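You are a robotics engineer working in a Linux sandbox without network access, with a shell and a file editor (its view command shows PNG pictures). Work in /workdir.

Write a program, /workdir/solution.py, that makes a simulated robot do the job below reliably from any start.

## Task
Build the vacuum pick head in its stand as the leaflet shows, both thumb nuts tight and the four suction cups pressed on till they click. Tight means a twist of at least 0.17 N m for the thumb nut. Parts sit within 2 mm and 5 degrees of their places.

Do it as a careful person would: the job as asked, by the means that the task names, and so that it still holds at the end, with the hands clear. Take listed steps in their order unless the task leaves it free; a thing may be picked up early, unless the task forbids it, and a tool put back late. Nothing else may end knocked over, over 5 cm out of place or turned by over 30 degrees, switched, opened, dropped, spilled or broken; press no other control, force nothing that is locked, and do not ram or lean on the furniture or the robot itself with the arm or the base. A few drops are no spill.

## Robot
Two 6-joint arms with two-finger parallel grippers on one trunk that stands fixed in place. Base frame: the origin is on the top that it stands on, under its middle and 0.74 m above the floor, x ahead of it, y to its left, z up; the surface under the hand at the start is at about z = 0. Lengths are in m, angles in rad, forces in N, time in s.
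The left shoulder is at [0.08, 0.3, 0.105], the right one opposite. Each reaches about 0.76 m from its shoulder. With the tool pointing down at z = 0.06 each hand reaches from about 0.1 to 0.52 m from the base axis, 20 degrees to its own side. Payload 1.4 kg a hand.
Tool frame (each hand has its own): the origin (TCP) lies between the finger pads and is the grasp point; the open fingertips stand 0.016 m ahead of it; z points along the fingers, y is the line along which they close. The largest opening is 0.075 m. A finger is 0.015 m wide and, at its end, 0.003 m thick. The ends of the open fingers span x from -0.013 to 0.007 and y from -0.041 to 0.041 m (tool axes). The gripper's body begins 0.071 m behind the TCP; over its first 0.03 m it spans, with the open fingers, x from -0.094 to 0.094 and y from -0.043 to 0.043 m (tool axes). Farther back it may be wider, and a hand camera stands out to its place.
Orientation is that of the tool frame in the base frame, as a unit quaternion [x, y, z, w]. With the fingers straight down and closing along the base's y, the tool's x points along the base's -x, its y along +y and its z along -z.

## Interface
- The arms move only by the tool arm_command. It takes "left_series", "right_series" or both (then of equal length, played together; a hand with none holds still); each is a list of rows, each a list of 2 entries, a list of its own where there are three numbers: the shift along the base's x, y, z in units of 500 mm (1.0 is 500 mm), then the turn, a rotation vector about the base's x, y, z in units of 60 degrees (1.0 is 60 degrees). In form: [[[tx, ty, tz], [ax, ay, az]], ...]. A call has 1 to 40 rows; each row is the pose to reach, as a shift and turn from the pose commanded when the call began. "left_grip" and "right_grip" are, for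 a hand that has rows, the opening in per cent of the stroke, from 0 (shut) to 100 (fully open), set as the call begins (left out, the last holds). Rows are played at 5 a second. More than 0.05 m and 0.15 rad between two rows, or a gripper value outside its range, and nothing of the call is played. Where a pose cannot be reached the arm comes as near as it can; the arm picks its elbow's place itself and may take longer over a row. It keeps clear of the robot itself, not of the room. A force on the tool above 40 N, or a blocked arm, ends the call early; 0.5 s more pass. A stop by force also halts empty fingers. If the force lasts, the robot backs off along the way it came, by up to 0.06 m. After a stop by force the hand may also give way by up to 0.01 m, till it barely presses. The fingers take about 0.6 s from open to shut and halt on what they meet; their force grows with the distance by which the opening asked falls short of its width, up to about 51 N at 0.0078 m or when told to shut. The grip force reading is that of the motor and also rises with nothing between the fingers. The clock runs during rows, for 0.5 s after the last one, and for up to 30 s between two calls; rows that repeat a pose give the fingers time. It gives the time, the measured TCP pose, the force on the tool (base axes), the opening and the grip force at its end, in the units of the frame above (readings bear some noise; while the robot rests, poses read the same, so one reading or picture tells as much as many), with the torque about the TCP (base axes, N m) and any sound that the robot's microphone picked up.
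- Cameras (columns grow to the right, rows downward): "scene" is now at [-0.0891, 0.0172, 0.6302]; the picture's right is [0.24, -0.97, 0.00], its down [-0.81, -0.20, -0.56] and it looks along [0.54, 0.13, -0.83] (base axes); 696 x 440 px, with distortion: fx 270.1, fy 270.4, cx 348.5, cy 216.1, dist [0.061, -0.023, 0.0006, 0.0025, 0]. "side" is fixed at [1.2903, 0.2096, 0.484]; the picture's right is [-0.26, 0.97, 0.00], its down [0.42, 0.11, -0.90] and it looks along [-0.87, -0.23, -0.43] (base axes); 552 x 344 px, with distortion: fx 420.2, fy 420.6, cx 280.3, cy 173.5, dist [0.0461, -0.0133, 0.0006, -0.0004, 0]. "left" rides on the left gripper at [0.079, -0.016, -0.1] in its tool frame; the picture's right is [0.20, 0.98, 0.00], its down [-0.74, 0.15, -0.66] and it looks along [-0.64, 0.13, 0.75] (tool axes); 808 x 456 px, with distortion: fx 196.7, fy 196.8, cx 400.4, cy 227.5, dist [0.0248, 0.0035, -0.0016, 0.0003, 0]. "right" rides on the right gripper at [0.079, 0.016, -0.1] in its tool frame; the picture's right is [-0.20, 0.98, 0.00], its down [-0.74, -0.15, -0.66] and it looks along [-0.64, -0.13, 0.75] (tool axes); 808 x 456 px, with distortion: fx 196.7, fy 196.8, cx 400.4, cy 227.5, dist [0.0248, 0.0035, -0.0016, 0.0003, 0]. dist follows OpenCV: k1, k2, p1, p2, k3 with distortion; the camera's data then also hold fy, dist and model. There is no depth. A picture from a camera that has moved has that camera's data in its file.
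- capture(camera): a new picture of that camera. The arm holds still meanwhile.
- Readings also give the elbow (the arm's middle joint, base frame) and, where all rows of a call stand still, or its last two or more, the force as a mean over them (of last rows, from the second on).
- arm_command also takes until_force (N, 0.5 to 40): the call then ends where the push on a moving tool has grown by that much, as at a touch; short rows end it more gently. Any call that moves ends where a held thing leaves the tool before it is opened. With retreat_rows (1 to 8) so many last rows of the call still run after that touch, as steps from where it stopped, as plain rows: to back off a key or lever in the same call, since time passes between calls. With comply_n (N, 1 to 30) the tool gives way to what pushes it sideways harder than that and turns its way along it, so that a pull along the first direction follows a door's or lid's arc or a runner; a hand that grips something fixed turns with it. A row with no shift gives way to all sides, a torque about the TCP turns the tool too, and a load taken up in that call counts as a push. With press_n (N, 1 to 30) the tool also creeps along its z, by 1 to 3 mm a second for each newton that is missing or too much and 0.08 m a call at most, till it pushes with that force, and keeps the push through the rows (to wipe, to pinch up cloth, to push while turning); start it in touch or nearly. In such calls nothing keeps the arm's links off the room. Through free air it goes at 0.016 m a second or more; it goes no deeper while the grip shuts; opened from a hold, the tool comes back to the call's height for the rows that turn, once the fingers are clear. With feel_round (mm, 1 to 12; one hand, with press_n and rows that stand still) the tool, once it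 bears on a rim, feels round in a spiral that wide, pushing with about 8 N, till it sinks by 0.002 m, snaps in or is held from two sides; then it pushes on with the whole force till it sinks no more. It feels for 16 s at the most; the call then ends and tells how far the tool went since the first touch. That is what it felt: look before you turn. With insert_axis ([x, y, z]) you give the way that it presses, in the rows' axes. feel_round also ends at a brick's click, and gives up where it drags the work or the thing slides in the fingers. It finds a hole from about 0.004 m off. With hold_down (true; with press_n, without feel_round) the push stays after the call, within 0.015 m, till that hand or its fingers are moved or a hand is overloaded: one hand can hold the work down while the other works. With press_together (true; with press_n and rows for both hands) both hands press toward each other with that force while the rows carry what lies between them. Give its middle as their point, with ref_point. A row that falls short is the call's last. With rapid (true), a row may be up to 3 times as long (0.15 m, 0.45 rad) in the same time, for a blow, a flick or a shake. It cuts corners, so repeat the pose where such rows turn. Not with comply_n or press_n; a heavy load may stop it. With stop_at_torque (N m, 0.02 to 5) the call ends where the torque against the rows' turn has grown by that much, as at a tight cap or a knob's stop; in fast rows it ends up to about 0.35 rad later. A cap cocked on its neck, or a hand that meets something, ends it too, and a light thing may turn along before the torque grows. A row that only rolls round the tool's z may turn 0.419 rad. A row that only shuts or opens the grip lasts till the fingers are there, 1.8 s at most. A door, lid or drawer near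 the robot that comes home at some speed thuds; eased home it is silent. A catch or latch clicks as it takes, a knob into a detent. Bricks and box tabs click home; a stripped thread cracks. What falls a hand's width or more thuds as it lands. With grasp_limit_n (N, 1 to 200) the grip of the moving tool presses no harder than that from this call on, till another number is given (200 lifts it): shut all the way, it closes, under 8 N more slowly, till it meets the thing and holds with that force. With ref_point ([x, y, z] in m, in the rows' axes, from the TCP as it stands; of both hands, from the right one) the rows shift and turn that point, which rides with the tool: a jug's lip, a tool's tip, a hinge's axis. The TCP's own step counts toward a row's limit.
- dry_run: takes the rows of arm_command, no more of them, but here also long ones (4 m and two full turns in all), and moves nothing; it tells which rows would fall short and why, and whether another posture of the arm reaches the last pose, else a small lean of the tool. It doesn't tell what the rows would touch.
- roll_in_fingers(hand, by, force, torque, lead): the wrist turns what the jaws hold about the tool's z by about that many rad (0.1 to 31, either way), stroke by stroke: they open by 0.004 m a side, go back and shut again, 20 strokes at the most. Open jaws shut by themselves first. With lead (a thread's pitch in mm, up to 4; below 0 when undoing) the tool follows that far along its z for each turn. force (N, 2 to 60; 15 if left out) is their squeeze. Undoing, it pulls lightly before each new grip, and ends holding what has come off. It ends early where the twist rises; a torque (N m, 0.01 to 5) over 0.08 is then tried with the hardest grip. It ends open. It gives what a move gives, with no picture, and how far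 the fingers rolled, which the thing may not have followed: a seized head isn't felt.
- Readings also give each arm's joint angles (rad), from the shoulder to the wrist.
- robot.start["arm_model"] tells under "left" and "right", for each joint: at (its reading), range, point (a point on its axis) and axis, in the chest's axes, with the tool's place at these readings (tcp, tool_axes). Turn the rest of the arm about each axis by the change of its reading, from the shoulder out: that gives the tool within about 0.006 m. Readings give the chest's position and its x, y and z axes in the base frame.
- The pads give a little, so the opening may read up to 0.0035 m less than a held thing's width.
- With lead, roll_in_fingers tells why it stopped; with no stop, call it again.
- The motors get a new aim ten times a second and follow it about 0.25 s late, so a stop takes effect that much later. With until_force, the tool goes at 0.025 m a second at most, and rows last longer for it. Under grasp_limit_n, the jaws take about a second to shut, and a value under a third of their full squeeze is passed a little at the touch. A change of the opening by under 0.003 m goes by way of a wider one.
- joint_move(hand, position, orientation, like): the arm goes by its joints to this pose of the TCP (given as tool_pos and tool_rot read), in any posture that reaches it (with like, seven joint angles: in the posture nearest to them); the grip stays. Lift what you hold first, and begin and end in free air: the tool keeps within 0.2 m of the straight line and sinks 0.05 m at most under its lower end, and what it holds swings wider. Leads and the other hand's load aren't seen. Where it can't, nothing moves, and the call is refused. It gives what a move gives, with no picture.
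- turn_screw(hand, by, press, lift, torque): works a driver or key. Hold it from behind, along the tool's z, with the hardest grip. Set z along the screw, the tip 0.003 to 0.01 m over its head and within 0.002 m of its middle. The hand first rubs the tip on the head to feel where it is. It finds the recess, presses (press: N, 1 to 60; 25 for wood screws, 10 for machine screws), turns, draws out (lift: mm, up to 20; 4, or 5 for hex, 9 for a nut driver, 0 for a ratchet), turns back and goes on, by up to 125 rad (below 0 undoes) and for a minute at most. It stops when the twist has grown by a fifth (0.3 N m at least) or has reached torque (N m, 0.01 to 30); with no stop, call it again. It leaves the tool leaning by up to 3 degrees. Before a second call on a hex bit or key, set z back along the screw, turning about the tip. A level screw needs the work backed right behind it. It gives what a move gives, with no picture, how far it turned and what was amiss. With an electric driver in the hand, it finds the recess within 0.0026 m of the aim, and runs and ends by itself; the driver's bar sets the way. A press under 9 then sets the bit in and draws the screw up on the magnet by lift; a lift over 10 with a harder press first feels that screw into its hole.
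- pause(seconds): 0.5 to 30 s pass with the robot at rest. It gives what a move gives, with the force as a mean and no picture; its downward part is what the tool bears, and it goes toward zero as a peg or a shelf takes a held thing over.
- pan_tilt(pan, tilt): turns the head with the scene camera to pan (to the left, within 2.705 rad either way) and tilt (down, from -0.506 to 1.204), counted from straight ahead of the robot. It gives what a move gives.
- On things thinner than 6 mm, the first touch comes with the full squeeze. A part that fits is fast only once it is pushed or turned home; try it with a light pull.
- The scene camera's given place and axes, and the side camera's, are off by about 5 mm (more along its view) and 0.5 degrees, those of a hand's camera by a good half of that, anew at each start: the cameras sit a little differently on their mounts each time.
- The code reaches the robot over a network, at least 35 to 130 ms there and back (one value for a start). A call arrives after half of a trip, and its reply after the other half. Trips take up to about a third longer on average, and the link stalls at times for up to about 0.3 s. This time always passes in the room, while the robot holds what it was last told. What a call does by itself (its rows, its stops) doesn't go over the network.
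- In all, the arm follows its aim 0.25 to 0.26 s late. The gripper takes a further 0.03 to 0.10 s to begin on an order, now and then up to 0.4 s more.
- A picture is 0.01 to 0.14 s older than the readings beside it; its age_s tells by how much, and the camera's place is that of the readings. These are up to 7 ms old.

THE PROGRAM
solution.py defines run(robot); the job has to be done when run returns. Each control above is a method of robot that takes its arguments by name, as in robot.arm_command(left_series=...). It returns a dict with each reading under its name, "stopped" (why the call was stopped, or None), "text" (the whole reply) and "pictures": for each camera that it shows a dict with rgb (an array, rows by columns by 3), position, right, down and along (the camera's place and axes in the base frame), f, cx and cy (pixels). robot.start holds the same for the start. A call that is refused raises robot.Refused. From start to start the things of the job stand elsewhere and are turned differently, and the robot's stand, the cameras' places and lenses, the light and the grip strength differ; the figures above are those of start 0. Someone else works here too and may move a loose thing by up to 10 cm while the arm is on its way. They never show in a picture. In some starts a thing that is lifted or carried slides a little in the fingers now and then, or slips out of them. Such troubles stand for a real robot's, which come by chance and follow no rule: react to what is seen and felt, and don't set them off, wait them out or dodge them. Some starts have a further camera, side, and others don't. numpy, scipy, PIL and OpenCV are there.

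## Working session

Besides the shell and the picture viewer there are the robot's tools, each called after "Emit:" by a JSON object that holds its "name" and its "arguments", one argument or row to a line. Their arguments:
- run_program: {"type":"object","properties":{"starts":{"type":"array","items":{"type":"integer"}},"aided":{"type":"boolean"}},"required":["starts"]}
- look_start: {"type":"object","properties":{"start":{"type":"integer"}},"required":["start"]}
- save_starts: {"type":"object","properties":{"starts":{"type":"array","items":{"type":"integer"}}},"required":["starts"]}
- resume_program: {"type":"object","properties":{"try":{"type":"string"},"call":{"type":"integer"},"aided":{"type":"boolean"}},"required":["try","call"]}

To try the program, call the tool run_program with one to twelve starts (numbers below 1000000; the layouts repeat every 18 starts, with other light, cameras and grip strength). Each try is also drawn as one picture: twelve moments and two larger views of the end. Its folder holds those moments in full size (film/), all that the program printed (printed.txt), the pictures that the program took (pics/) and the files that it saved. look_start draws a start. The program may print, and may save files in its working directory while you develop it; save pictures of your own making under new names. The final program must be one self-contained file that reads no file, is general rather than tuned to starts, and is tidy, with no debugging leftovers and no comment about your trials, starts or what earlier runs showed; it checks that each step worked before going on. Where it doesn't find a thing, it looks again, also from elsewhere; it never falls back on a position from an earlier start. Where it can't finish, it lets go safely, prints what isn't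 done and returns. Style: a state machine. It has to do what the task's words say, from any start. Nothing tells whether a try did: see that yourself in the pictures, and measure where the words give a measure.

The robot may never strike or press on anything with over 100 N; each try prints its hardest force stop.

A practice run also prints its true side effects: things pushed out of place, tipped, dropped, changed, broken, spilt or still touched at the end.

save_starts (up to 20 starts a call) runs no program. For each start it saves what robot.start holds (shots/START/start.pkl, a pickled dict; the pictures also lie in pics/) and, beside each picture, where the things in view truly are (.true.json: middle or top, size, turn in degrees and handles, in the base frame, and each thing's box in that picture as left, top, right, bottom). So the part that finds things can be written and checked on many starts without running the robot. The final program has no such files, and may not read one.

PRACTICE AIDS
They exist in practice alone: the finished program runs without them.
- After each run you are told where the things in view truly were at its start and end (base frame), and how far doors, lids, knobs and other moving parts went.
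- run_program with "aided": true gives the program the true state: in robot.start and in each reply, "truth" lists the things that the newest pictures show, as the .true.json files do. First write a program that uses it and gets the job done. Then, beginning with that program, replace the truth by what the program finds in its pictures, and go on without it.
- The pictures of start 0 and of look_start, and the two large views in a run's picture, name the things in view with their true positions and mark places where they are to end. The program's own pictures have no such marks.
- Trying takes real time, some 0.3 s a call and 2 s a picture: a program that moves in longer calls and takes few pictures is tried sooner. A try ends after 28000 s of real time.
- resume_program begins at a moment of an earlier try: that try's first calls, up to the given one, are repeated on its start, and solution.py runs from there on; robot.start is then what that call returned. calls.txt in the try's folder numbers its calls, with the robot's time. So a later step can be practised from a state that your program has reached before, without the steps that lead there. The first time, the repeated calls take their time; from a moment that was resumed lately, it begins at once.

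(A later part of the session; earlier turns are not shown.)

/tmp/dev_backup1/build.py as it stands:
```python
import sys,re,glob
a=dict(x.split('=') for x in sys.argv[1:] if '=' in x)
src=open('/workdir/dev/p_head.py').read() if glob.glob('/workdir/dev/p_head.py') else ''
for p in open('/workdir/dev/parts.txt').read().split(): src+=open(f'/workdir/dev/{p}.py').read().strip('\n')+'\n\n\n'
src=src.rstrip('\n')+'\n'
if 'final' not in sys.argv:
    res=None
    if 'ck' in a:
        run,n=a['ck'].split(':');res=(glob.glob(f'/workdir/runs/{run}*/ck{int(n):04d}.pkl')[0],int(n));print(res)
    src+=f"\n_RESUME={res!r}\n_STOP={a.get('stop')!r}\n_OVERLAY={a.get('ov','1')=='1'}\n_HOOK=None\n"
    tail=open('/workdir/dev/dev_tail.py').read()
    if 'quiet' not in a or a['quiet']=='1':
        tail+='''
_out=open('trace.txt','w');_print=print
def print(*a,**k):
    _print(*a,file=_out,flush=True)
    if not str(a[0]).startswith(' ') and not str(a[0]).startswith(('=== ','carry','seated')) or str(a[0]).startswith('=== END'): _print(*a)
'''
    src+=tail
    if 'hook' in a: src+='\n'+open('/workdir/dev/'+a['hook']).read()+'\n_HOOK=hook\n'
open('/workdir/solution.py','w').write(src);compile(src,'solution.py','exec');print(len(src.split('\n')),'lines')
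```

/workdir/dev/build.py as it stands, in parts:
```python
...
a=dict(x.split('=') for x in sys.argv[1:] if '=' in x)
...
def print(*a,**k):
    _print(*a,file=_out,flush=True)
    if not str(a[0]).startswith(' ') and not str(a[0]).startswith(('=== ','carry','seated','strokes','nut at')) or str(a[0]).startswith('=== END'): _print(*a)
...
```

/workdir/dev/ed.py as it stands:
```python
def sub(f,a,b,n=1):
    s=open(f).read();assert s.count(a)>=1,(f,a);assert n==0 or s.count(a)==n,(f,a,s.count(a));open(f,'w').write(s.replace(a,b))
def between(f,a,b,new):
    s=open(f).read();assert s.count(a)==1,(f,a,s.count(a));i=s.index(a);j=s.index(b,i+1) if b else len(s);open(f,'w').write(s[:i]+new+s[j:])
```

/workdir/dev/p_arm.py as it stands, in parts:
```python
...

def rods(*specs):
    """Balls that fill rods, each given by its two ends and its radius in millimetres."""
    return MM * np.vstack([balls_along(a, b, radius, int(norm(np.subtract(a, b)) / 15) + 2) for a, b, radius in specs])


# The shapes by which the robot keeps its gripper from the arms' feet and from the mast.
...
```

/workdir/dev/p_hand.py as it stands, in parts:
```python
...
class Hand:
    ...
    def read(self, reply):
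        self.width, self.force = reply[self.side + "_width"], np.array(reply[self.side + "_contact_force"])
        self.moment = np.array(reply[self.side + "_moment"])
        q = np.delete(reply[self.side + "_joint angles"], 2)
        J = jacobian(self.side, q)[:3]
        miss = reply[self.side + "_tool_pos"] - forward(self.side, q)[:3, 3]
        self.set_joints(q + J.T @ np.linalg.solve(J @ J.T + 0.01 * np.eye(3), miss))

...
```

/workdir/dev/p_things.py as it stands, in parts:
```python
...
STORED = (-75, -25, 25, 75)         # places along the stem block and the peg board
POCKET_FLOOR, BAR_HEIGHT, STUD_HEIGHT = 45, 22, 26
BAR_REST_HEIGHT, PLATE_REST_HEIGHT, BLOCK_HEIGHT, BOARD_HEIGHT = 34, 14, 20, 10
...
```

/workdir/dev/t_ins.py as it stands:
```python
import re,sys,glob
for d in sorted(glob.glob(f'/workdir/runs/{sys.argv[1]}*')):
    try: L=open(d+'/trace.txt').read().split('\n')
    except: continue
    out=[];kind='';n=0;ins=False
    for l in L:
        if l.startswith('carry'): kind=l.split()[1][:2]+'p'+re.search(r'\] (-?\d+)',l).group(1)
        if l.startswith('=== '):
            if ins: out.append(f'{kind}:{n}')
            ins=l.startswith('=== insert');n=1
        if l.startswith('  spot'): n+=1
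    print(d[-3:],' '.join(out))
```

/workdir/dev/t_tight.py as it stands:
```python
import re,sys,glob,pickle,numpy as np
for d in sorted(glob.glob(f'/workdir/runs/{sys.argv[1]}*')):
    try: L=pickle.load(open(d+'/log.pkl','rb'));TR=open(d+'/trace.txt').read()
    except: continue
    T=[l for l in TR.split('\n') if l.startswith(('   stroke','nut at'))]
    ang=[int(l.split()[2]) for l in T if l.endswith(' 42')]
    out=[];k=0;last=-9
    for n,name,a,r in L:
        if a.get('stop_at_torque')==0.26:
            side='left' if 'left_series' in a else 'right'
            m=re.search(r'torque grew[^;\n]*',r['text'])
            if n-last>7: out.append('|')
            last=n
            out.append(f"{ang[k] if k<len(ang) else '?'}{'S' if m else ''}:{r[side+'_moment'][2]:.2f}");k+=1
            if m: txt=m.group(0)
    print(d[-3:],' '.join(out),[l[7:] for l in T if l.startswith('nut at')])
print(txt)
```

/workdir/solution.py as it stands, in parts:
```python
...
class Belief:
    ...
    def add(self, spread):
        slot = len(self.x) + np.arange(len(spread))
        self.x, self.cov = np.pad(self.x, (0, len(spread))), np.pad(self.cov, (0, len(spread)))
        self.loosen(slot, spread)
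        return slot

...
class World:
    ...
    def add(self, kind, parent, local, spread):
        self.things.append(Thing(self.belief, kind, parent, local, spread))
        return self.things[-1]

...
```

```bash
cd /workdir/dev; cat p_fit.py p_shape.py; cat p_geom.py | sed -n 1,95p
```

```text
# ---------------------------------------------------------------- fitting shapes to pictures

class Outline:
    """The visible edge points of some shapes in a view, and how they move with the unknowns.

    poses_of(x) gives the pose of every shape in the camera's frame. Only the shapes
    listed in `used` give points; all of them can hide points."""

    def __init__(self, view, shapes, poses_of, x, used, groups):
        self.view, self.poses_of = view, poses_of
        poses = poses_of(x)
        back = [inverse(T) for T in poses]
        own, ahead, owner = [np.zeros((0, 3))], [np.zeros((0, 3))], [np.zeros(0, int)]
        for k in used:
            points, tangents, facing = shapes[k].outline(back[k][:3, 3])
            keep = facing & view.shows(apply(poses[k], points))
            own.append(points[keep])
            ahead.append(points[keep] + tangents[keep] * shapes[k].spacing)
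            owner.append(np.full(keep.sum(), k))
        self.own, self.owner = np.vstack(own), np.concatenate(owner)
        seen = self.in_camera(poses)
        step = view.project(self.in_camera(poses, np.vstack(ahead))) - view.project(seen)
        length = np.linalg.norm(step, axis=1)
        keep = length > 0.15
        group = np.asarray(groups)[self.owner]
        for k, shape in enumerate(shapes):
            grow = np.where(group == groups[k], -0.5 * MM, 1.2 * MM)
            for amount in np.unique(grow):
                some = keep & (grow == amount)
                keep[some] = ~shape.hides(back[k][:3, 3], apply(back[k], seen[some]), amount)
        self.own, self.owner = self.own[keep], self.owner[keep]
        self.normals = step[keep][:, ::-1] * (1, -1) / length[keep, None]
        self.share = np.minimum(length[keep] / 3, 1)

    def in_camera(self, poses, points=None):
        T = np.asarray(poses)[self.owner]
        return np.einsum("nij,nj->ni", T[:, :3, :3], self.own if points is None else points) + T[:, :3, 3]

    def pixels(self, x):
        return self.view.project(self.in_camera(self.poses_of(x)))

    def slopes(self, x, basis):
        """Pixel shift of each point per unit of each column of the basis."""
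        at = self.pixels(x)
        return np.stack([(self.pixels(x + 1e-4 * b) - at) * 1e4 for b in basis.T], -1)


def search_outline(outline, x, basis, rng):
    """Coarse search for the mix of the basis' columns that lays the outline on the picture's edges."""
    view = outline.view
    some = rng.choice(len(outline.own), 260, p=outline.share / outline.share.sum())
    at, slopes = outline.pixels(x)[some], outline.slopes(x, basis)[some]
    layer = (np.arctan2(outline.normals[some, 1], outline.normals[some, 0]) * 8 / np.pi).round().astype(np.int32) % 8
    _, spread, modes = np.linalg.svd(slopes.reshape(-1, slopes.shape[2]) / np.sqrt(len(some)), full_matrices=False)
    modes, spread = modes[spread > 0.3], spread[spread > 0.3]
    if not len(modes):
        return np.zeros(basis.shape[1])
    at, slopes = (at / 2 + 0.25).astype(np.float32), (slopes @ modes.T / 2).astype(np.float32)
    best = np.zeros((1, len(modes)))
    stages = [(5.0, np.inf, 5000), (3.0, 4.0, 2500), (3.0, 2.0, 2000), (1.5, 1.5, 2000), (1.5, 0.7, 1500)]
    if spread[0] < 5:
        stages = [(3.0, np.inf, 1500)] + stages[3:]
    for blur, pixels, count in stages:
        jitter = rng.standard_normal((count, len(modes))) * np.minimum(1.2, pixels / spread)
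        tries = np.vstack([best, best[rng.integers(len(best), size=count)] + jitter])
        maps = view.edge_maps(blur)
        u, v = (np.clip(at[:, k] + tries.astype(np.float32) @ slopes[:, k].T, 0, maps.shape[2 - k] - 1).astype(np.int32) for k in (0, 1))
        score = maps.take((layer * maps.shape[1] + v) * maps.shape[2] + u).mean(1)
        score = score / max(score.max(), 1e-6) - 0.006 * (tries ** 2).sum(1)
        best = tries[np.argsort(-score)[:40 if blur > 2 else 15]]
    return best[0] @ modes


class Fit:
    """Fits unknowns x, with a prior mean and covariance, so that shapes lie on a view's edges.

    `active` lists the unknowns that the poses depend on; the others follow by their correlation."""

    def __init__(self, view, shapes, poses_of, mean, cov, used=None, groups=None, active=None):
        used = range(len(shapes)) if used is None else used
        groups = [0] * len(shapes) if groups is None else groups
        active = np.arange(len(mean)) if active is None else active
        size, axes = np.linalg.eigh(cov[np.ix_(active, active)])
        full = cov[:, active] @ axes[:, size > 1e-10] / np.sqrt(size[size > 1e-10])
        self.x, self.cov = np.array(mean, float), cov
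        self.surprise = 0.0  # dev
        self.owner, self.share, self.found = np.zeros(0, int), np.zeros(0), np.zeros(0, bool)
        outline = Outline(view, shapes, poses_of, self.x, used, groups)
        if len(outline.own) < 6:
            return
        slopes = outline.slopes(self.x, full)
        _, spread, modes = np.linalg.svd(slopes.reshape(-1, full.shape[1]), full_matrices=False)
        basis = full @ modes[spread > 0.05].T
        if not basis.shape[1]:
            basis = full @ modes[:1].T
        mix = search_outline(outline, self.x, basis, np.random.default_rng(0))
        information = np.eye(len(mix))
        for reach in (4.0, 2.5, 1.5):
            self.x = mean + basis @ mix
            outline = Outline(view, shapes, poses_of, self.x, used, groups)
            if len(outline.own) < 6:
                return
            offsets, strengths = view.edges_across(outline.pixels(self.x), outline.normals, reach + 0.5)
            clear = strengths ** 2 / (strengths ** 2 + 30) * np.sqrt(strengths / (strengths.max(1, keepdims=True) + 1e-6))
            slopes = np.einsum("nk,nkj->nj", outline.normals, outline.slopes(self.x, basis))
            start, rows = mix.copy(), np.arange(len(offsets))
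            for width in reach * np.array([1, 0.85, 0.7, 0.6, 0.6]):
                gaps = offsets - (slopes @ (mix - start))[:, None]
                weights = clear * np.maximum(1 - (gaps / (1.5 * width)) ** 2, 0) ** 2
                pick = weights.argmax(1)
                gaps, weights = gaps[rows, pick], weights[rows, pick] * outline.share / 0.7 ** 2
                information = np.eye(len(mix)) + (slopes.T * weights) @ slopes
                mix = mix + np.linalg.solve(information, slopes.T @ (weights * gaps) - mix)
        self.x = mean + basis @ mix
        self.cov = cov - basis @ (np.eye(len(mix)) - np.linalg.inv(information)) @ basis.T
        self.surprise, self.outline = norm(mix), outline  # dev
        self.owner, self.share = outline.owner, outline.share
        self.found = (np.abs(gaps) < 1.0) & (strengths[rows, pick] > 3.5)

    def support(self, shapes=None):
        """The share of these shapes' visible outline that lies on edges, and how many points that is."""
        some = np.ones(len(self.owner), bool) if shapes is None else np.isin(self.owner, shapes)
        found = self.share[some & self.found].sum()
        return found / max(self.share[some].sum(), 1e-6), found


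# ---------------------------------------------------------------- shapes

class Shape:
    """A rigid thing made of boxes and turned bodies; its sizes are given in millimetres."""

    def __init__(self, spacing=3.0):
        self.spacing = spacing * MM
        self.boxes, self.cylinders, self.cones, self.hulls = [], [], [], []
        self.samples = []           # point, tangent, the normals of the two faces that meet there, and whether it is rounded
        self.table = None

    def line(self, a, b, normal=UP, other=UP):
        a, b = np.array(a, float) * MM, np.array(b, float) * MM
        n = max(1, int(norm(b - a) / self.spacing - 0.27))
        for t in (np.arange(n) + 1) / (n + 1):
            self.samples.append(np.r_[a + t * (b - a), (b - a) / norm(b - a), normal, other, 0])
        return self

    def box(self, lo, hi, edges="top side foot"):
        lo, hi = np.array(lo, float), np.array(hi, float)
        self.boxes.append((lo * MM, hi * MM))
        axes = np.eye(3)
        for k in range(3):
            i, j = (k + 1) % 3, (k + 2) % 3
            for si in (-1, 1):
                for sj in (-1, 1):
                    a = lo.copy()
                    a[i], a[j] = (hi if si > 0 else lo)[i], (hi if sj > 0 else lo)[j]
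                    b = a.copy()
                    b[k] = hi[k]
                    if ("side" if k == 2 else "top" if a[2] == hi[2] else "foot") in edges:
                        self.line(a, b, si * axes[i], sj * axes[j])
        return self

    def hull(self, points):
        """A convex body that only serves to hide other things."""
        self.hulls.append(np.unique(ConvexHull(np.array(points) * MM).equations.round(6), axis=0))
        return self

    def ring(self, x, y, z, r, faces=((0, 1), (0, 1)), rounded=False):
        """A level circle; faces holds the (outward, upward) normals of the surfaces that meet in it.

        A rounded one shows only where it is the thing's silhouette."""
        n = max(12, int(2 * np.pi * r * MM / self.spacing * 1.5 + 0.27))
        for a in 2 * np.pi * (np.arange(n) + 0.5) / n:
            out = np.array([np.cos(a), np.sin(a), 0])
            self.samples.append(np.r_[(np.array([x, y, z]) + r * out) * MM, np.cross(UP, out),
                                      faces[0][0] * out + faces[0][1] * UP, faces[1][0] * out + faces[1][1] * UP, rounded])
        return self

    def turned(self, x, y, z0, z1, r0, r1=None, rims="top foot"):
        r1 = r0 if r1 is None else r1
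        self.cylinders.append(np.array([x, y, z0, z1, min(r0, r1)]) * MM)
        n = max(1, int((z1 - z0) * MM / self.spacing * 1.5 - 0.27))
        for t in (np.arange(n) + 1) / (n + 1):
            self.cones.append([x * MM, y * MM, (z0 + t * (z1 - z0)) * MM, (r0 + t * (r1 - r0)) * MM,
                               (r1 - r0) / (z1 - z0)])
        wall = (z1 - z0, r0 - r1)
        if "top" in rims:
            self.ring(x, y, z1, r1, (wall, (0, 1)))
        if "foot" in rims:
            self.ring(x, y, z0, r0, (wall, (0, -1)))
        return self

    def outline(self, eye):
        """Edge points, their tangents and whether they face an eye at this place (own frame)."""
        if self.table is None:
            self.table = np.array(self.samples).reshape(-1, 13), np.array(self.cones).reshape(-1, 5)
        samples, cones = self.table
        sight = eye - samples[:, :3]
        points, tangents = [samples[:, :3]], [samples[:, 3:6]]
        first, second = (sight * samples[:, 6:9]).sum(1) > 0, (sight * samples[:, 9:12]).sum(1) > 0
        facing = [np.where(samples[:, 12] > 0, first ^ second, first | second)]
        x, y, z, r, slope = cones.T
        cosine = (r + (eye[2] - z) * slope) / np.maximum(np.hypot(eye[0] - x, eye[1] - y), 1e-6)
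        for side in (-1, 1):
            a = np.arctan2(eye[1] - y, eye[0] - x) + side * np.arccos(np.clip(cosine, -1, 1))
            points.append(np.c_[x + r * np.cos(a), y + r * np.sin(a), z])
            tangents.append(np.c_[slope * np.cos(a), slope * np.sin(a), np.ones(len(a))])
            facing.append(np.abs(cosine) < 0.95)
        return np.vstack(points), np.vstack(tangents), np.concatenate(facing)

    def hides(self, eye, points, grow):
        """Which points this shape, grown by so much, hides from the eye (own frame)."""
        d = points - eye
        d = np.where(np.abs(d) < 1e-9, 1e-9, d)
        hidden = np.zeros(len(points), bool)
        for lo, hi in self.boxes:
            a, b = (lo - grow - eye) / d, (hi + grow - eye) / d
            hidden |= np.maximum(np.minimum(a, b).max(1), 0) < np.minimum(np.maximum(a, b).min(1), 1)
        for planes in self.hulls:
            rate = d @ planes[:, :3].T
            at = (grow - planes[:, :3] @ eye - planes[:, 3]) / np.where(np.abs(rate) < 1e-9, 1e-9, rate)
            hidden |= np.where(rate < 0, at, 0).max(1) < np.where(rate < 0, 1, np.minimum(at, 1)).min(1)
        flat = (d[:, :2] ** 2).sum(1)
        for x, y, z0, z1, r in self.cylinders:
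            o = eye[:2] - (x, y)
            middle = -(d[:, :2] @ o) / flat
            half = np.sqrt(np.maximum(middle ** 2 - (o @ o - (r + grow) ** 2) / flat, 0))
            a, b = (z0 - grow - eye[2]) / d[:, 2], (z1 + grow - eye[2]) / d[:, 2]
            enter = np.maximum(np.maximum(middle - half, np.minimum(a, b)), 0)
            hidden |= enter < np.minimum(np.minimum(middle + half, np.maximum(a, b)), 1)
        return hidden

    def gaps(self, balls):
        """How far each ball (own frame) stays from this shape."""
        gaps = np.full(len(balls), np.inf)
        for lo, hi in self.boxes:
            out = np.maximum(lo - balls[:, :3], balls[:, :3] - hi)
            gaps = np.minimum(gaps, np.linalg.norm(np.maximum(out, 0), axis=1) + np.minimum(out.max(1), 0))
        for x, y, z0, z1, r in self.cylinders:
            radial, axial = np.hypot(balls[:, 0] - x, balls[:, 1] - y) - r, np.maximum(z0 - balls[:, 2], balls[:, 2] - z1)
            gaps = np.minimum(gaps, np.hypot(np.maximum(radial, 0), np.maximum(axial, 0)) + np.minimum(np.maximum(radial, axial), 0))
        return gaps - balls[:, 3]

from contextlib import suppress
from functools import lru_cache
from itertools import product

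import cv2
import numpy as np
from scipy.spatial import ConvexHull
from scipy.spatial.distance import cdist
from scipy.spatial.transform import Rotation

MM = 0.001
DEG = np.pi / 180
UP = np.array([0.0, 0.0, 1.0])


# ---------------------------------------------------------------- poses

def rot_x(a):
    c, s = np.cos(a), np.sin(a)
    return np.array([[1, 0, 0], [0, c, -s], [0, s, c]])


def rot_y(a):
    c, s = np.cos(a), np.sin(a)
    return np.array([[c, 0, s], [0, 1, 0], [-s, 0, c]])


def rot_z(a):
    c, s = np.cos(a), np.sin(a)
    return np.array([[c, -s, 0], [s, c, 0], [0, 0, 1]])


def rot_of(vector):
    return cv2.Rodrigues(np.array(vector, float))[0]


def vector_of(R):
    return Rotation.from_matrix(R).as_rotvec()


def pose(R=None, p=(0, 0, 0)):
    T = np.eye(4)
    if R is not None:
        T[:3, :3] = R
    T[:3, 3] = p
    return T


def flat_pose(x, y, yaw, z=0.0):
    return pose(rot_z(yaw), (x, y, z))


def small_pose(twist):
    """Pose of a shift (first three numbers) and a rotation vector (last three)."""
    return pose(rot_of(twist[3:]), twist[:3])


def inverse(T):
    return pose(T[:3, :3].T, -T[:3, :3].T @ T[:3, 3])


def apply(T, points):
    return np.asarray(points, float) @ T[:3, :3].T + T[:3, 3]


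def shifted(T, shift):
    return pose(T[:3, :3], T[:3, 3] + shift)


def turned_about(T, point, angle):
    """The pose T, turned about the upright through a point."""
    return pose(rot_z(angle) @ T[:3, :3], point + rot_z(angle) @ (T[:3, 3] - point))


def difference(A, B):
    """Shift and rotation vector, in the outer frame, that take pose B to pose A."""
    return np.r_[A[:3, 3] - B[:3, 3], vector_of(A[:3, :3] @ B[:3, :3].T)]


def yaw_of(T):
    return np.arctan2(T[1, 0], T[0, 0])


def tilt_of(T):
    return np.arccos(np.clip(T[2, 2], -1, 1))


def wrap(angle, period=2 * np.pi):
    return (angle + period / 2) % period - period / 2


def norm(v):
    return float(np.linalg.norm(v))
```

```bash
cd /workdir/dev; cat p_head.py p_view.py; python3 t_ins.py 029; python3 t_tight.py 029
```

```text
"""Builds the vacuum pick head in its stand: bar, four stems, keeper plate, two thumb nuts and four suction cups.

The head's camera finds the things. From then on every picture of a hand's camera is fitted with the outlines of
the things near it, which corrects one common belief about their places and about the errors of the soft arms.
The state machine in Job carries each part to its seat by that belief, and checks each step by sight and by touch.
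"""
# ---------------------------------------------------------------- pictures

DIRECTIONS = np.array([d / norm(d) for d in np.mgrid[-1:2, -1:2, -1:2].reshape(3, -1).T if d.any()])


class View:
    """One picture with its camera."""

    def __init__(self, picture):
        self.rgb = np.ascontiguousarray(np.asarray(picture["rgb"])[:, :, :3]).astype(np.float32)
        self.height, self.width = self.rgb.shape[:2]
        self.focal = np.array([picture["f"], picture.get("fy", picture["f"])], float)
        self.centre = np.array([picture["cx"], picture["cy"]], float)
        self.dist = np.array(picture.get("dist", np.zeros(5)), float)
        axes = np.column_stack([picture["right"], picture["down"], picture["along"]])
        u, _, vt = np.linalg.svd(axes)
        self.told = pose(u @ vt, picture["position"])
        self.clear = np.full((self.height, self.width), np.inf, np.float32)     # how deep the view is free at each pixel
        soft = cv2.GaussianBlur(self.rgb, (0, 0), 0.6)
        grey = soft.mean(2, keepdims=True)
        self.colours = np.ascontiguousarray((grey + 1.5 * (soft - grey)) / np.sqrt(3), np.float32)
        self.maps = {}

    def project(self, points):
        """Pixels of points in the camera's frame."""
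        depth = np.maximum(points[..., 2], 1e-3)
        x, y = np.clip(points[..., 0] / depth, -3, 3), np.clip(points[..., 1] / depth, -3, 3)
        k1, k2, p1, p2, k3 = self.dist
        r2 = x * x + y * y
        rim = np.minimum(r2, 1.2 * ((self.width / 2) ** 2 + (self.height / 2) ** 2) / self.focal[0] ** 2)
        radial = 1 + rim * (k1 + rim * (k2 + rim * k3))
        u = x * radial + 2 * p1 * x * y + p2 * (r2 + 2 * x * x)
        v = y * radial + p1 * (r2 + 2 * y * y) + 2 * p2 * x * y
        return np.stack([u, v], -1) * self.focal + self.centre

    def shows(self, points, border=4):
        uv = self.project(points)
        inside = (points[:, 2] > 0.02) & (uv > border).all(1) & (uv < (self.width - border, self.height - border)).all(1)
        at = np.where(inside[:, None], uv, 0).round().astype(int)
        return inside & (points[:, 2] < self.clear[at[:, 1], at[:, 0]])

    def hide(self, points, depth=0.0):
        """Makes the view blind, from this depth on, over the hull of these points (camera frame)."""
        cv2.fillConvexPoly(self.clear, cv2.convexHull(self.project(points).round().astype(np.int32)), float(depth))

    def hide_balls(self, balls):
        """Makes the view blind behind these balls (camera frame)."""
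        for ball in sorted(balls[balls[:, 2] > balls[:, 3] + 0.02], key=lambda ball: ball[3] - ball[2]):
            self.hide(ball[:3] + ball[3] * DIRECTIONS, ball[2] - ball[3])

    def sample(self, image, pixels):
        pixels = np.asarray(pixels, np.float32)
        return cv2.remap(image, pixels[..., 0], pixels[..., 1], cv2.INTER_LINEAR, borderMode=cv2.BORDER_REPLICATE)

    def edges_across(self, pixels, normals, reach):
        """Offsets and strengths of the four clearest edges along each normal."""
        steps = np.arange(-np.ceil(reach) - 1.5, np.ceil(reach) + 1.6, 0.5)
        line = pixels[:, None] + steps[None, :, None] * normals[:, None]
        along = normals[:, None, ::-1] * (1, -1)
        profile = sum(self.sample(self.colours, line + t * along) for t in (-1, 0, 1)) / 3
        slope = np.linalg.norm(profile[:, 2:] - profile[:, :-2], axis=2)
        slope[:, 1:-1] = (slope[:, :-2] + 2 * slope[:, 1:-1] + slope[:, 2:]) / 4
        left, middle, right = slope[:, :-2], slope[:, 1:-1], slope[:, 2:]
        strength = np.where((middle > left) & (middle >= right), middle, 0)
        offset = steps[2:-2] + 0.25 * (left - right) / np.minimum(left - 2 * middle + right, -1e-6)
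        best = np.argsort(-strength, axis=1)[:, :4]
        return np.take_along_axis(offset, best, 1), np.take_along_axis(strength, best, 1)

    def edge_maps(self, blur):
        """For each of eight directions, how clear an edge with that normal lies near each pixel; at half size."""
        if not self.maps:
            gx, gy = (cv2.Sobel(self.colours, cv2.CV_32F, *order, scale=1 / 8) for order in ((1, 0), (0, 1)))
            xx, xy, yy = (np.einsum("ijk,ijk->ij", a, b) for a, b in ((gx, gx), (gx, gy), (gy, gy)))
            size, length = np.sqrt(xx + yy), np.hypot(xx - yy, 2 * xy) + 1e-6
            clear = size * size / (size * size + 30) * size / (cv2.dilate(size, np.ones((5, 5))) + 1e-3)
            cosine, sine, self.maps[0] = (xx - yy) / length, 2 * xy / length, []
            for angle in np.arange(8, dtype=np.float32) * np.float32(np.pi / 4):
                match = np.maximum(cosine * np.cos(angle) + sine * np.sin(angle), 0)
                self.maps[0].append(cv2.resize(clear * match * match * match, None, fx=0.5, fy=0.5, interpolation=cv2.INTER_AREA))
        if blur not in self.maps:
            self.maps[blur] = np.stack([cv2.GaussianBlur(layer, (0, 0), blur / 2 - 0.1) for layer in self.maps[0]])
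        return self.maps[blur]
234 bap62:1 stp45:1 stp40:1 stp40:1 stp30:1 plp50:1 nup25:1 nup45:1 cup45:1 cup40:1 cup40:1 cup35:1
235 bap62:1 stp45:1 stp45:1 stp35:1 stp40:1 plp53:1 nup25:1 nup45:1 cup45:1 cup40:1 cup40:1 cup35:1
236 bap50:1 stp20:1 stp20:1 stp15:1 stp15:1 plp53:1 nup10:2 nup-25:1 cup15:1 cup10:1 cup10:1 cup10:1
237 bap45:1 stp20:1 stp20:1 stp20:1 stp20:1 plp30:1 nup10:1 nup10:1 cup15:1 cup10:1 cup10:1 cup10:1
238 bap40:1 stp20:1 stp20:1 stp20:1 stp30:1 plp25:1 nup10:1 nup15:1 cup15:1 cup15:1 cup10:1 cup10:1
239 bap45:1 stp20:6 stp20:4 stp25:1 stp20:1 plp25:1 nup10:1 nup30:1 cup15:1 cup15:1 cup10:1 cup10:1
241 bap25:1 stp10:1 stp20:1 stp25:1 stp30:1 plp35:1 nup-20:2 nup-15:1 cup30:1 cup10:1 cup10:1 cup10:2
242 bap35:1 stp20:1 stp25:1 stp20:1 stp25:1 plp25:1 nup10:1 nup0:1 cup10:1 cup10:1 cup10:1 cup10:1
243 bap10:1 stp25:1 stp25:1 stp20:1 stp15:1 plp10:1 nup10:1 nup-25:1 cup25:2 cup20:1 cup15:1 cup10:1
244 bap62:1 stp45:1 stp45:1 stp45:1 stp35:2 plp56:1 nup30:1
245 bap56:1 stp35:1 stp35:1 stp30:1 stp15:2 plp50:1 nup10:4 nup35:2 cup35:4 cup30:1 cup25:1 cup20:1
234 | 40:0.13 40:0.15 40:0.13 40:0.09 40:0.11 41:0.12 40:0.10 40:0.15 18S:-0.01 7S:0.06 | 59:0.18 59:0.29 36S:-0.21 52S:-0.12 1S:-0.05 ['0.7', '-0.07', '0.21']
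235 | 40:0.13 40:0.13 40:0.11 40:0.11 40:0.20 38:0.49 6S:0.06 13S:-0.09 5S:0.00 | 59:0.26 36S:0.01 34S:-0.18 2S:-0.18 ['0.78', '-0.01', '0.22']
236 | 60:0.13 60:0.09 60:0.09 28S:-0.02 7S:0.03 | 60:0.09 59:0.21 58:0.23 35S:0.01 8S:-0.08 ['0.67', '-0.0', '0.71']
237 | 60:0.12 60:0.09 60:0.10 60:0.15 22S:-0.06 2S:-0.07 | 59:0.12 59:0.23 58:0.30 58:0.35 1S:-0.08 2S:-0.10 ['0.8', '-0.02', '0.77']
238 | 60:0.13 60:0.11 59:0.24 7S:-0.01 24S:-0.07 1S:-0.09 | 27S:-0.16 4S:-0.04 ['0.49', '0.08', '0.43']
239 | 60:0.10 60:0.12 60:0.10 24S:-0.02 2S:-0.26 | 58:0.31 6S:-0.11 2S:-0.18 ['0.64', '-0.02', '0.35']
241 | 60:0.07 60:0.05 60:0.11 60:0.09 51S:-0.06 1S:-0.10 | 59:0.19 58:0.30 26S:-0.16 9S:-0.08 5S:0.07 ['0.81', '-0.06', '0.27']
242 | 60:0.06 60:0.08 60:0.12 47S:-0.04 2S:-0.07 | 59:0.16 59:0.25 58:0.33 2S:-0.18 2S:-0.04 ['0.69', '-0.1', '0.35']
243 | 60:0.08 60:0.09 60:0.12 60:0.09 59:0.22 13S:-0.05 5S:0.01 | 43S:-0.06 1S:-0.04 ['0.81', '-0.09', '0.66']
244  ['0.68']
245 | 60:0.12 60:0.13 60:0.12 40S:0.03 16S:-0.02 17S:0.02 2S:-0.22 | 58S:0.04 17S:-0.03 4S:-0.18 ['0.68', '-0.02', '0.19']
torque grew by the amount asked
```

```bash
cd /workdir/dev; python3 - <<'E'
from ed import *
sub('p_arm.py','\n\n\n\ndef rods','\n\n\ndef rods')
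sub('p_hand.py','''        self.width, self.force = reply[self.side + "_width"], np.array(reply[self.side + "_contact_force"])
        self.moment = np.array(reply[self.side + "_moment"])
''','''        self.width = reply[self.side + "_width"]
        self.force, self.moment = np.array(reply[self.side + "_contact_force"]), np.array(reply[self.side + "_moment"])  # dev
''')
s=open('p_head.py').read();open('p_head.py','w').write(s.rstrip('\n')+'\n\n')
E
python3 build.py final; cat > unused.py <<'E'
import ast,re,collections
src=open('/workdir/solution.py').read();t=ast.parse(src)
names=set()
for n in ast.walk(t):
    if isinstance(n,(ast.FunctionDef,ast.ClassDef)): names.add(n.name)
    elif isinstance(n,ast.Name) and isinstance(n.ctx,ast.Store): names.add(n.id)
    elif isinstance(n,ast.Attribute) and isinstance(n.ctx,ast.Store): names.add(n.attr)
    elif isinstance(n,ast.arg): names.add(n.arg)
loads=set()
for n in ast.walk(t):
    if isinstance(n,ast.Name) and isinstance(n.ctx,ast.Load): loads.add(n.id)
    elif isinstance(n,ast.Attribute) and isinstance(n.ctx,ast.Load): loads.add(n.attr)
    elif isinstance(n,ast.Constant) and isinstance(n.value,str): loads.add(n.value)
print('never read:',sorted(names-loads))
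for f in ast.walk(t):
    if isinstance(f,ast.FunctionDef):
        st={n.id for n in ast.walk(f) if isinstance(n,ast.Name) and isinstance(n.ctx,ast.Store)}|{a.arg for a in f.args.args}
        ld={n.id for n in ast.walk(f) if isinstance(n,ast.Name) and isinstance(n.ctx,ast.Load)}
        if st-ld-{'_','self'}: print(f.name,st-ld-{'_','self'})
print('longest line',max(map(len,src.split('\n'))),'prints:',[l.strip() for l in src.split('\n') if 'print(' in l])
E
python3 unused.py
```

```text
2268 lines
never read: ['STUD_HEIGHT', '_', '__init__']
longest line 146 prints: ['print(f"{state}: {trouble}")', 'print("Not done:", ", ".join(left + [f"{2 - len(self.tight)} nut to tighten"] * (len(self.tight) < 2)))']
```

```bash
cd /workdir/dev; python3 - <<'E'
from ed import *
sub('p_things.py','POCKET_FLOOR, BAR_HEIGHT, STUD_HEIGHT = 45, 22, 26','POCKET_FLOOR, BAR_HEIGHT = 45, 22')
E
python3 build.py final; python3 unused.py; cp p_*.py old/v28/; cp /workdir/solution.py old/v28/final.py
```

```text
2268 lines
never read: ['_', '__init__']
longest line 146 prints: ['print(f"{state}: {trouble}")', 'print("Not done:", ", ".join(left + [f"{2 - len(self.tight)} nut to tighten"] * (len(self.tight) < 2)))']
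```

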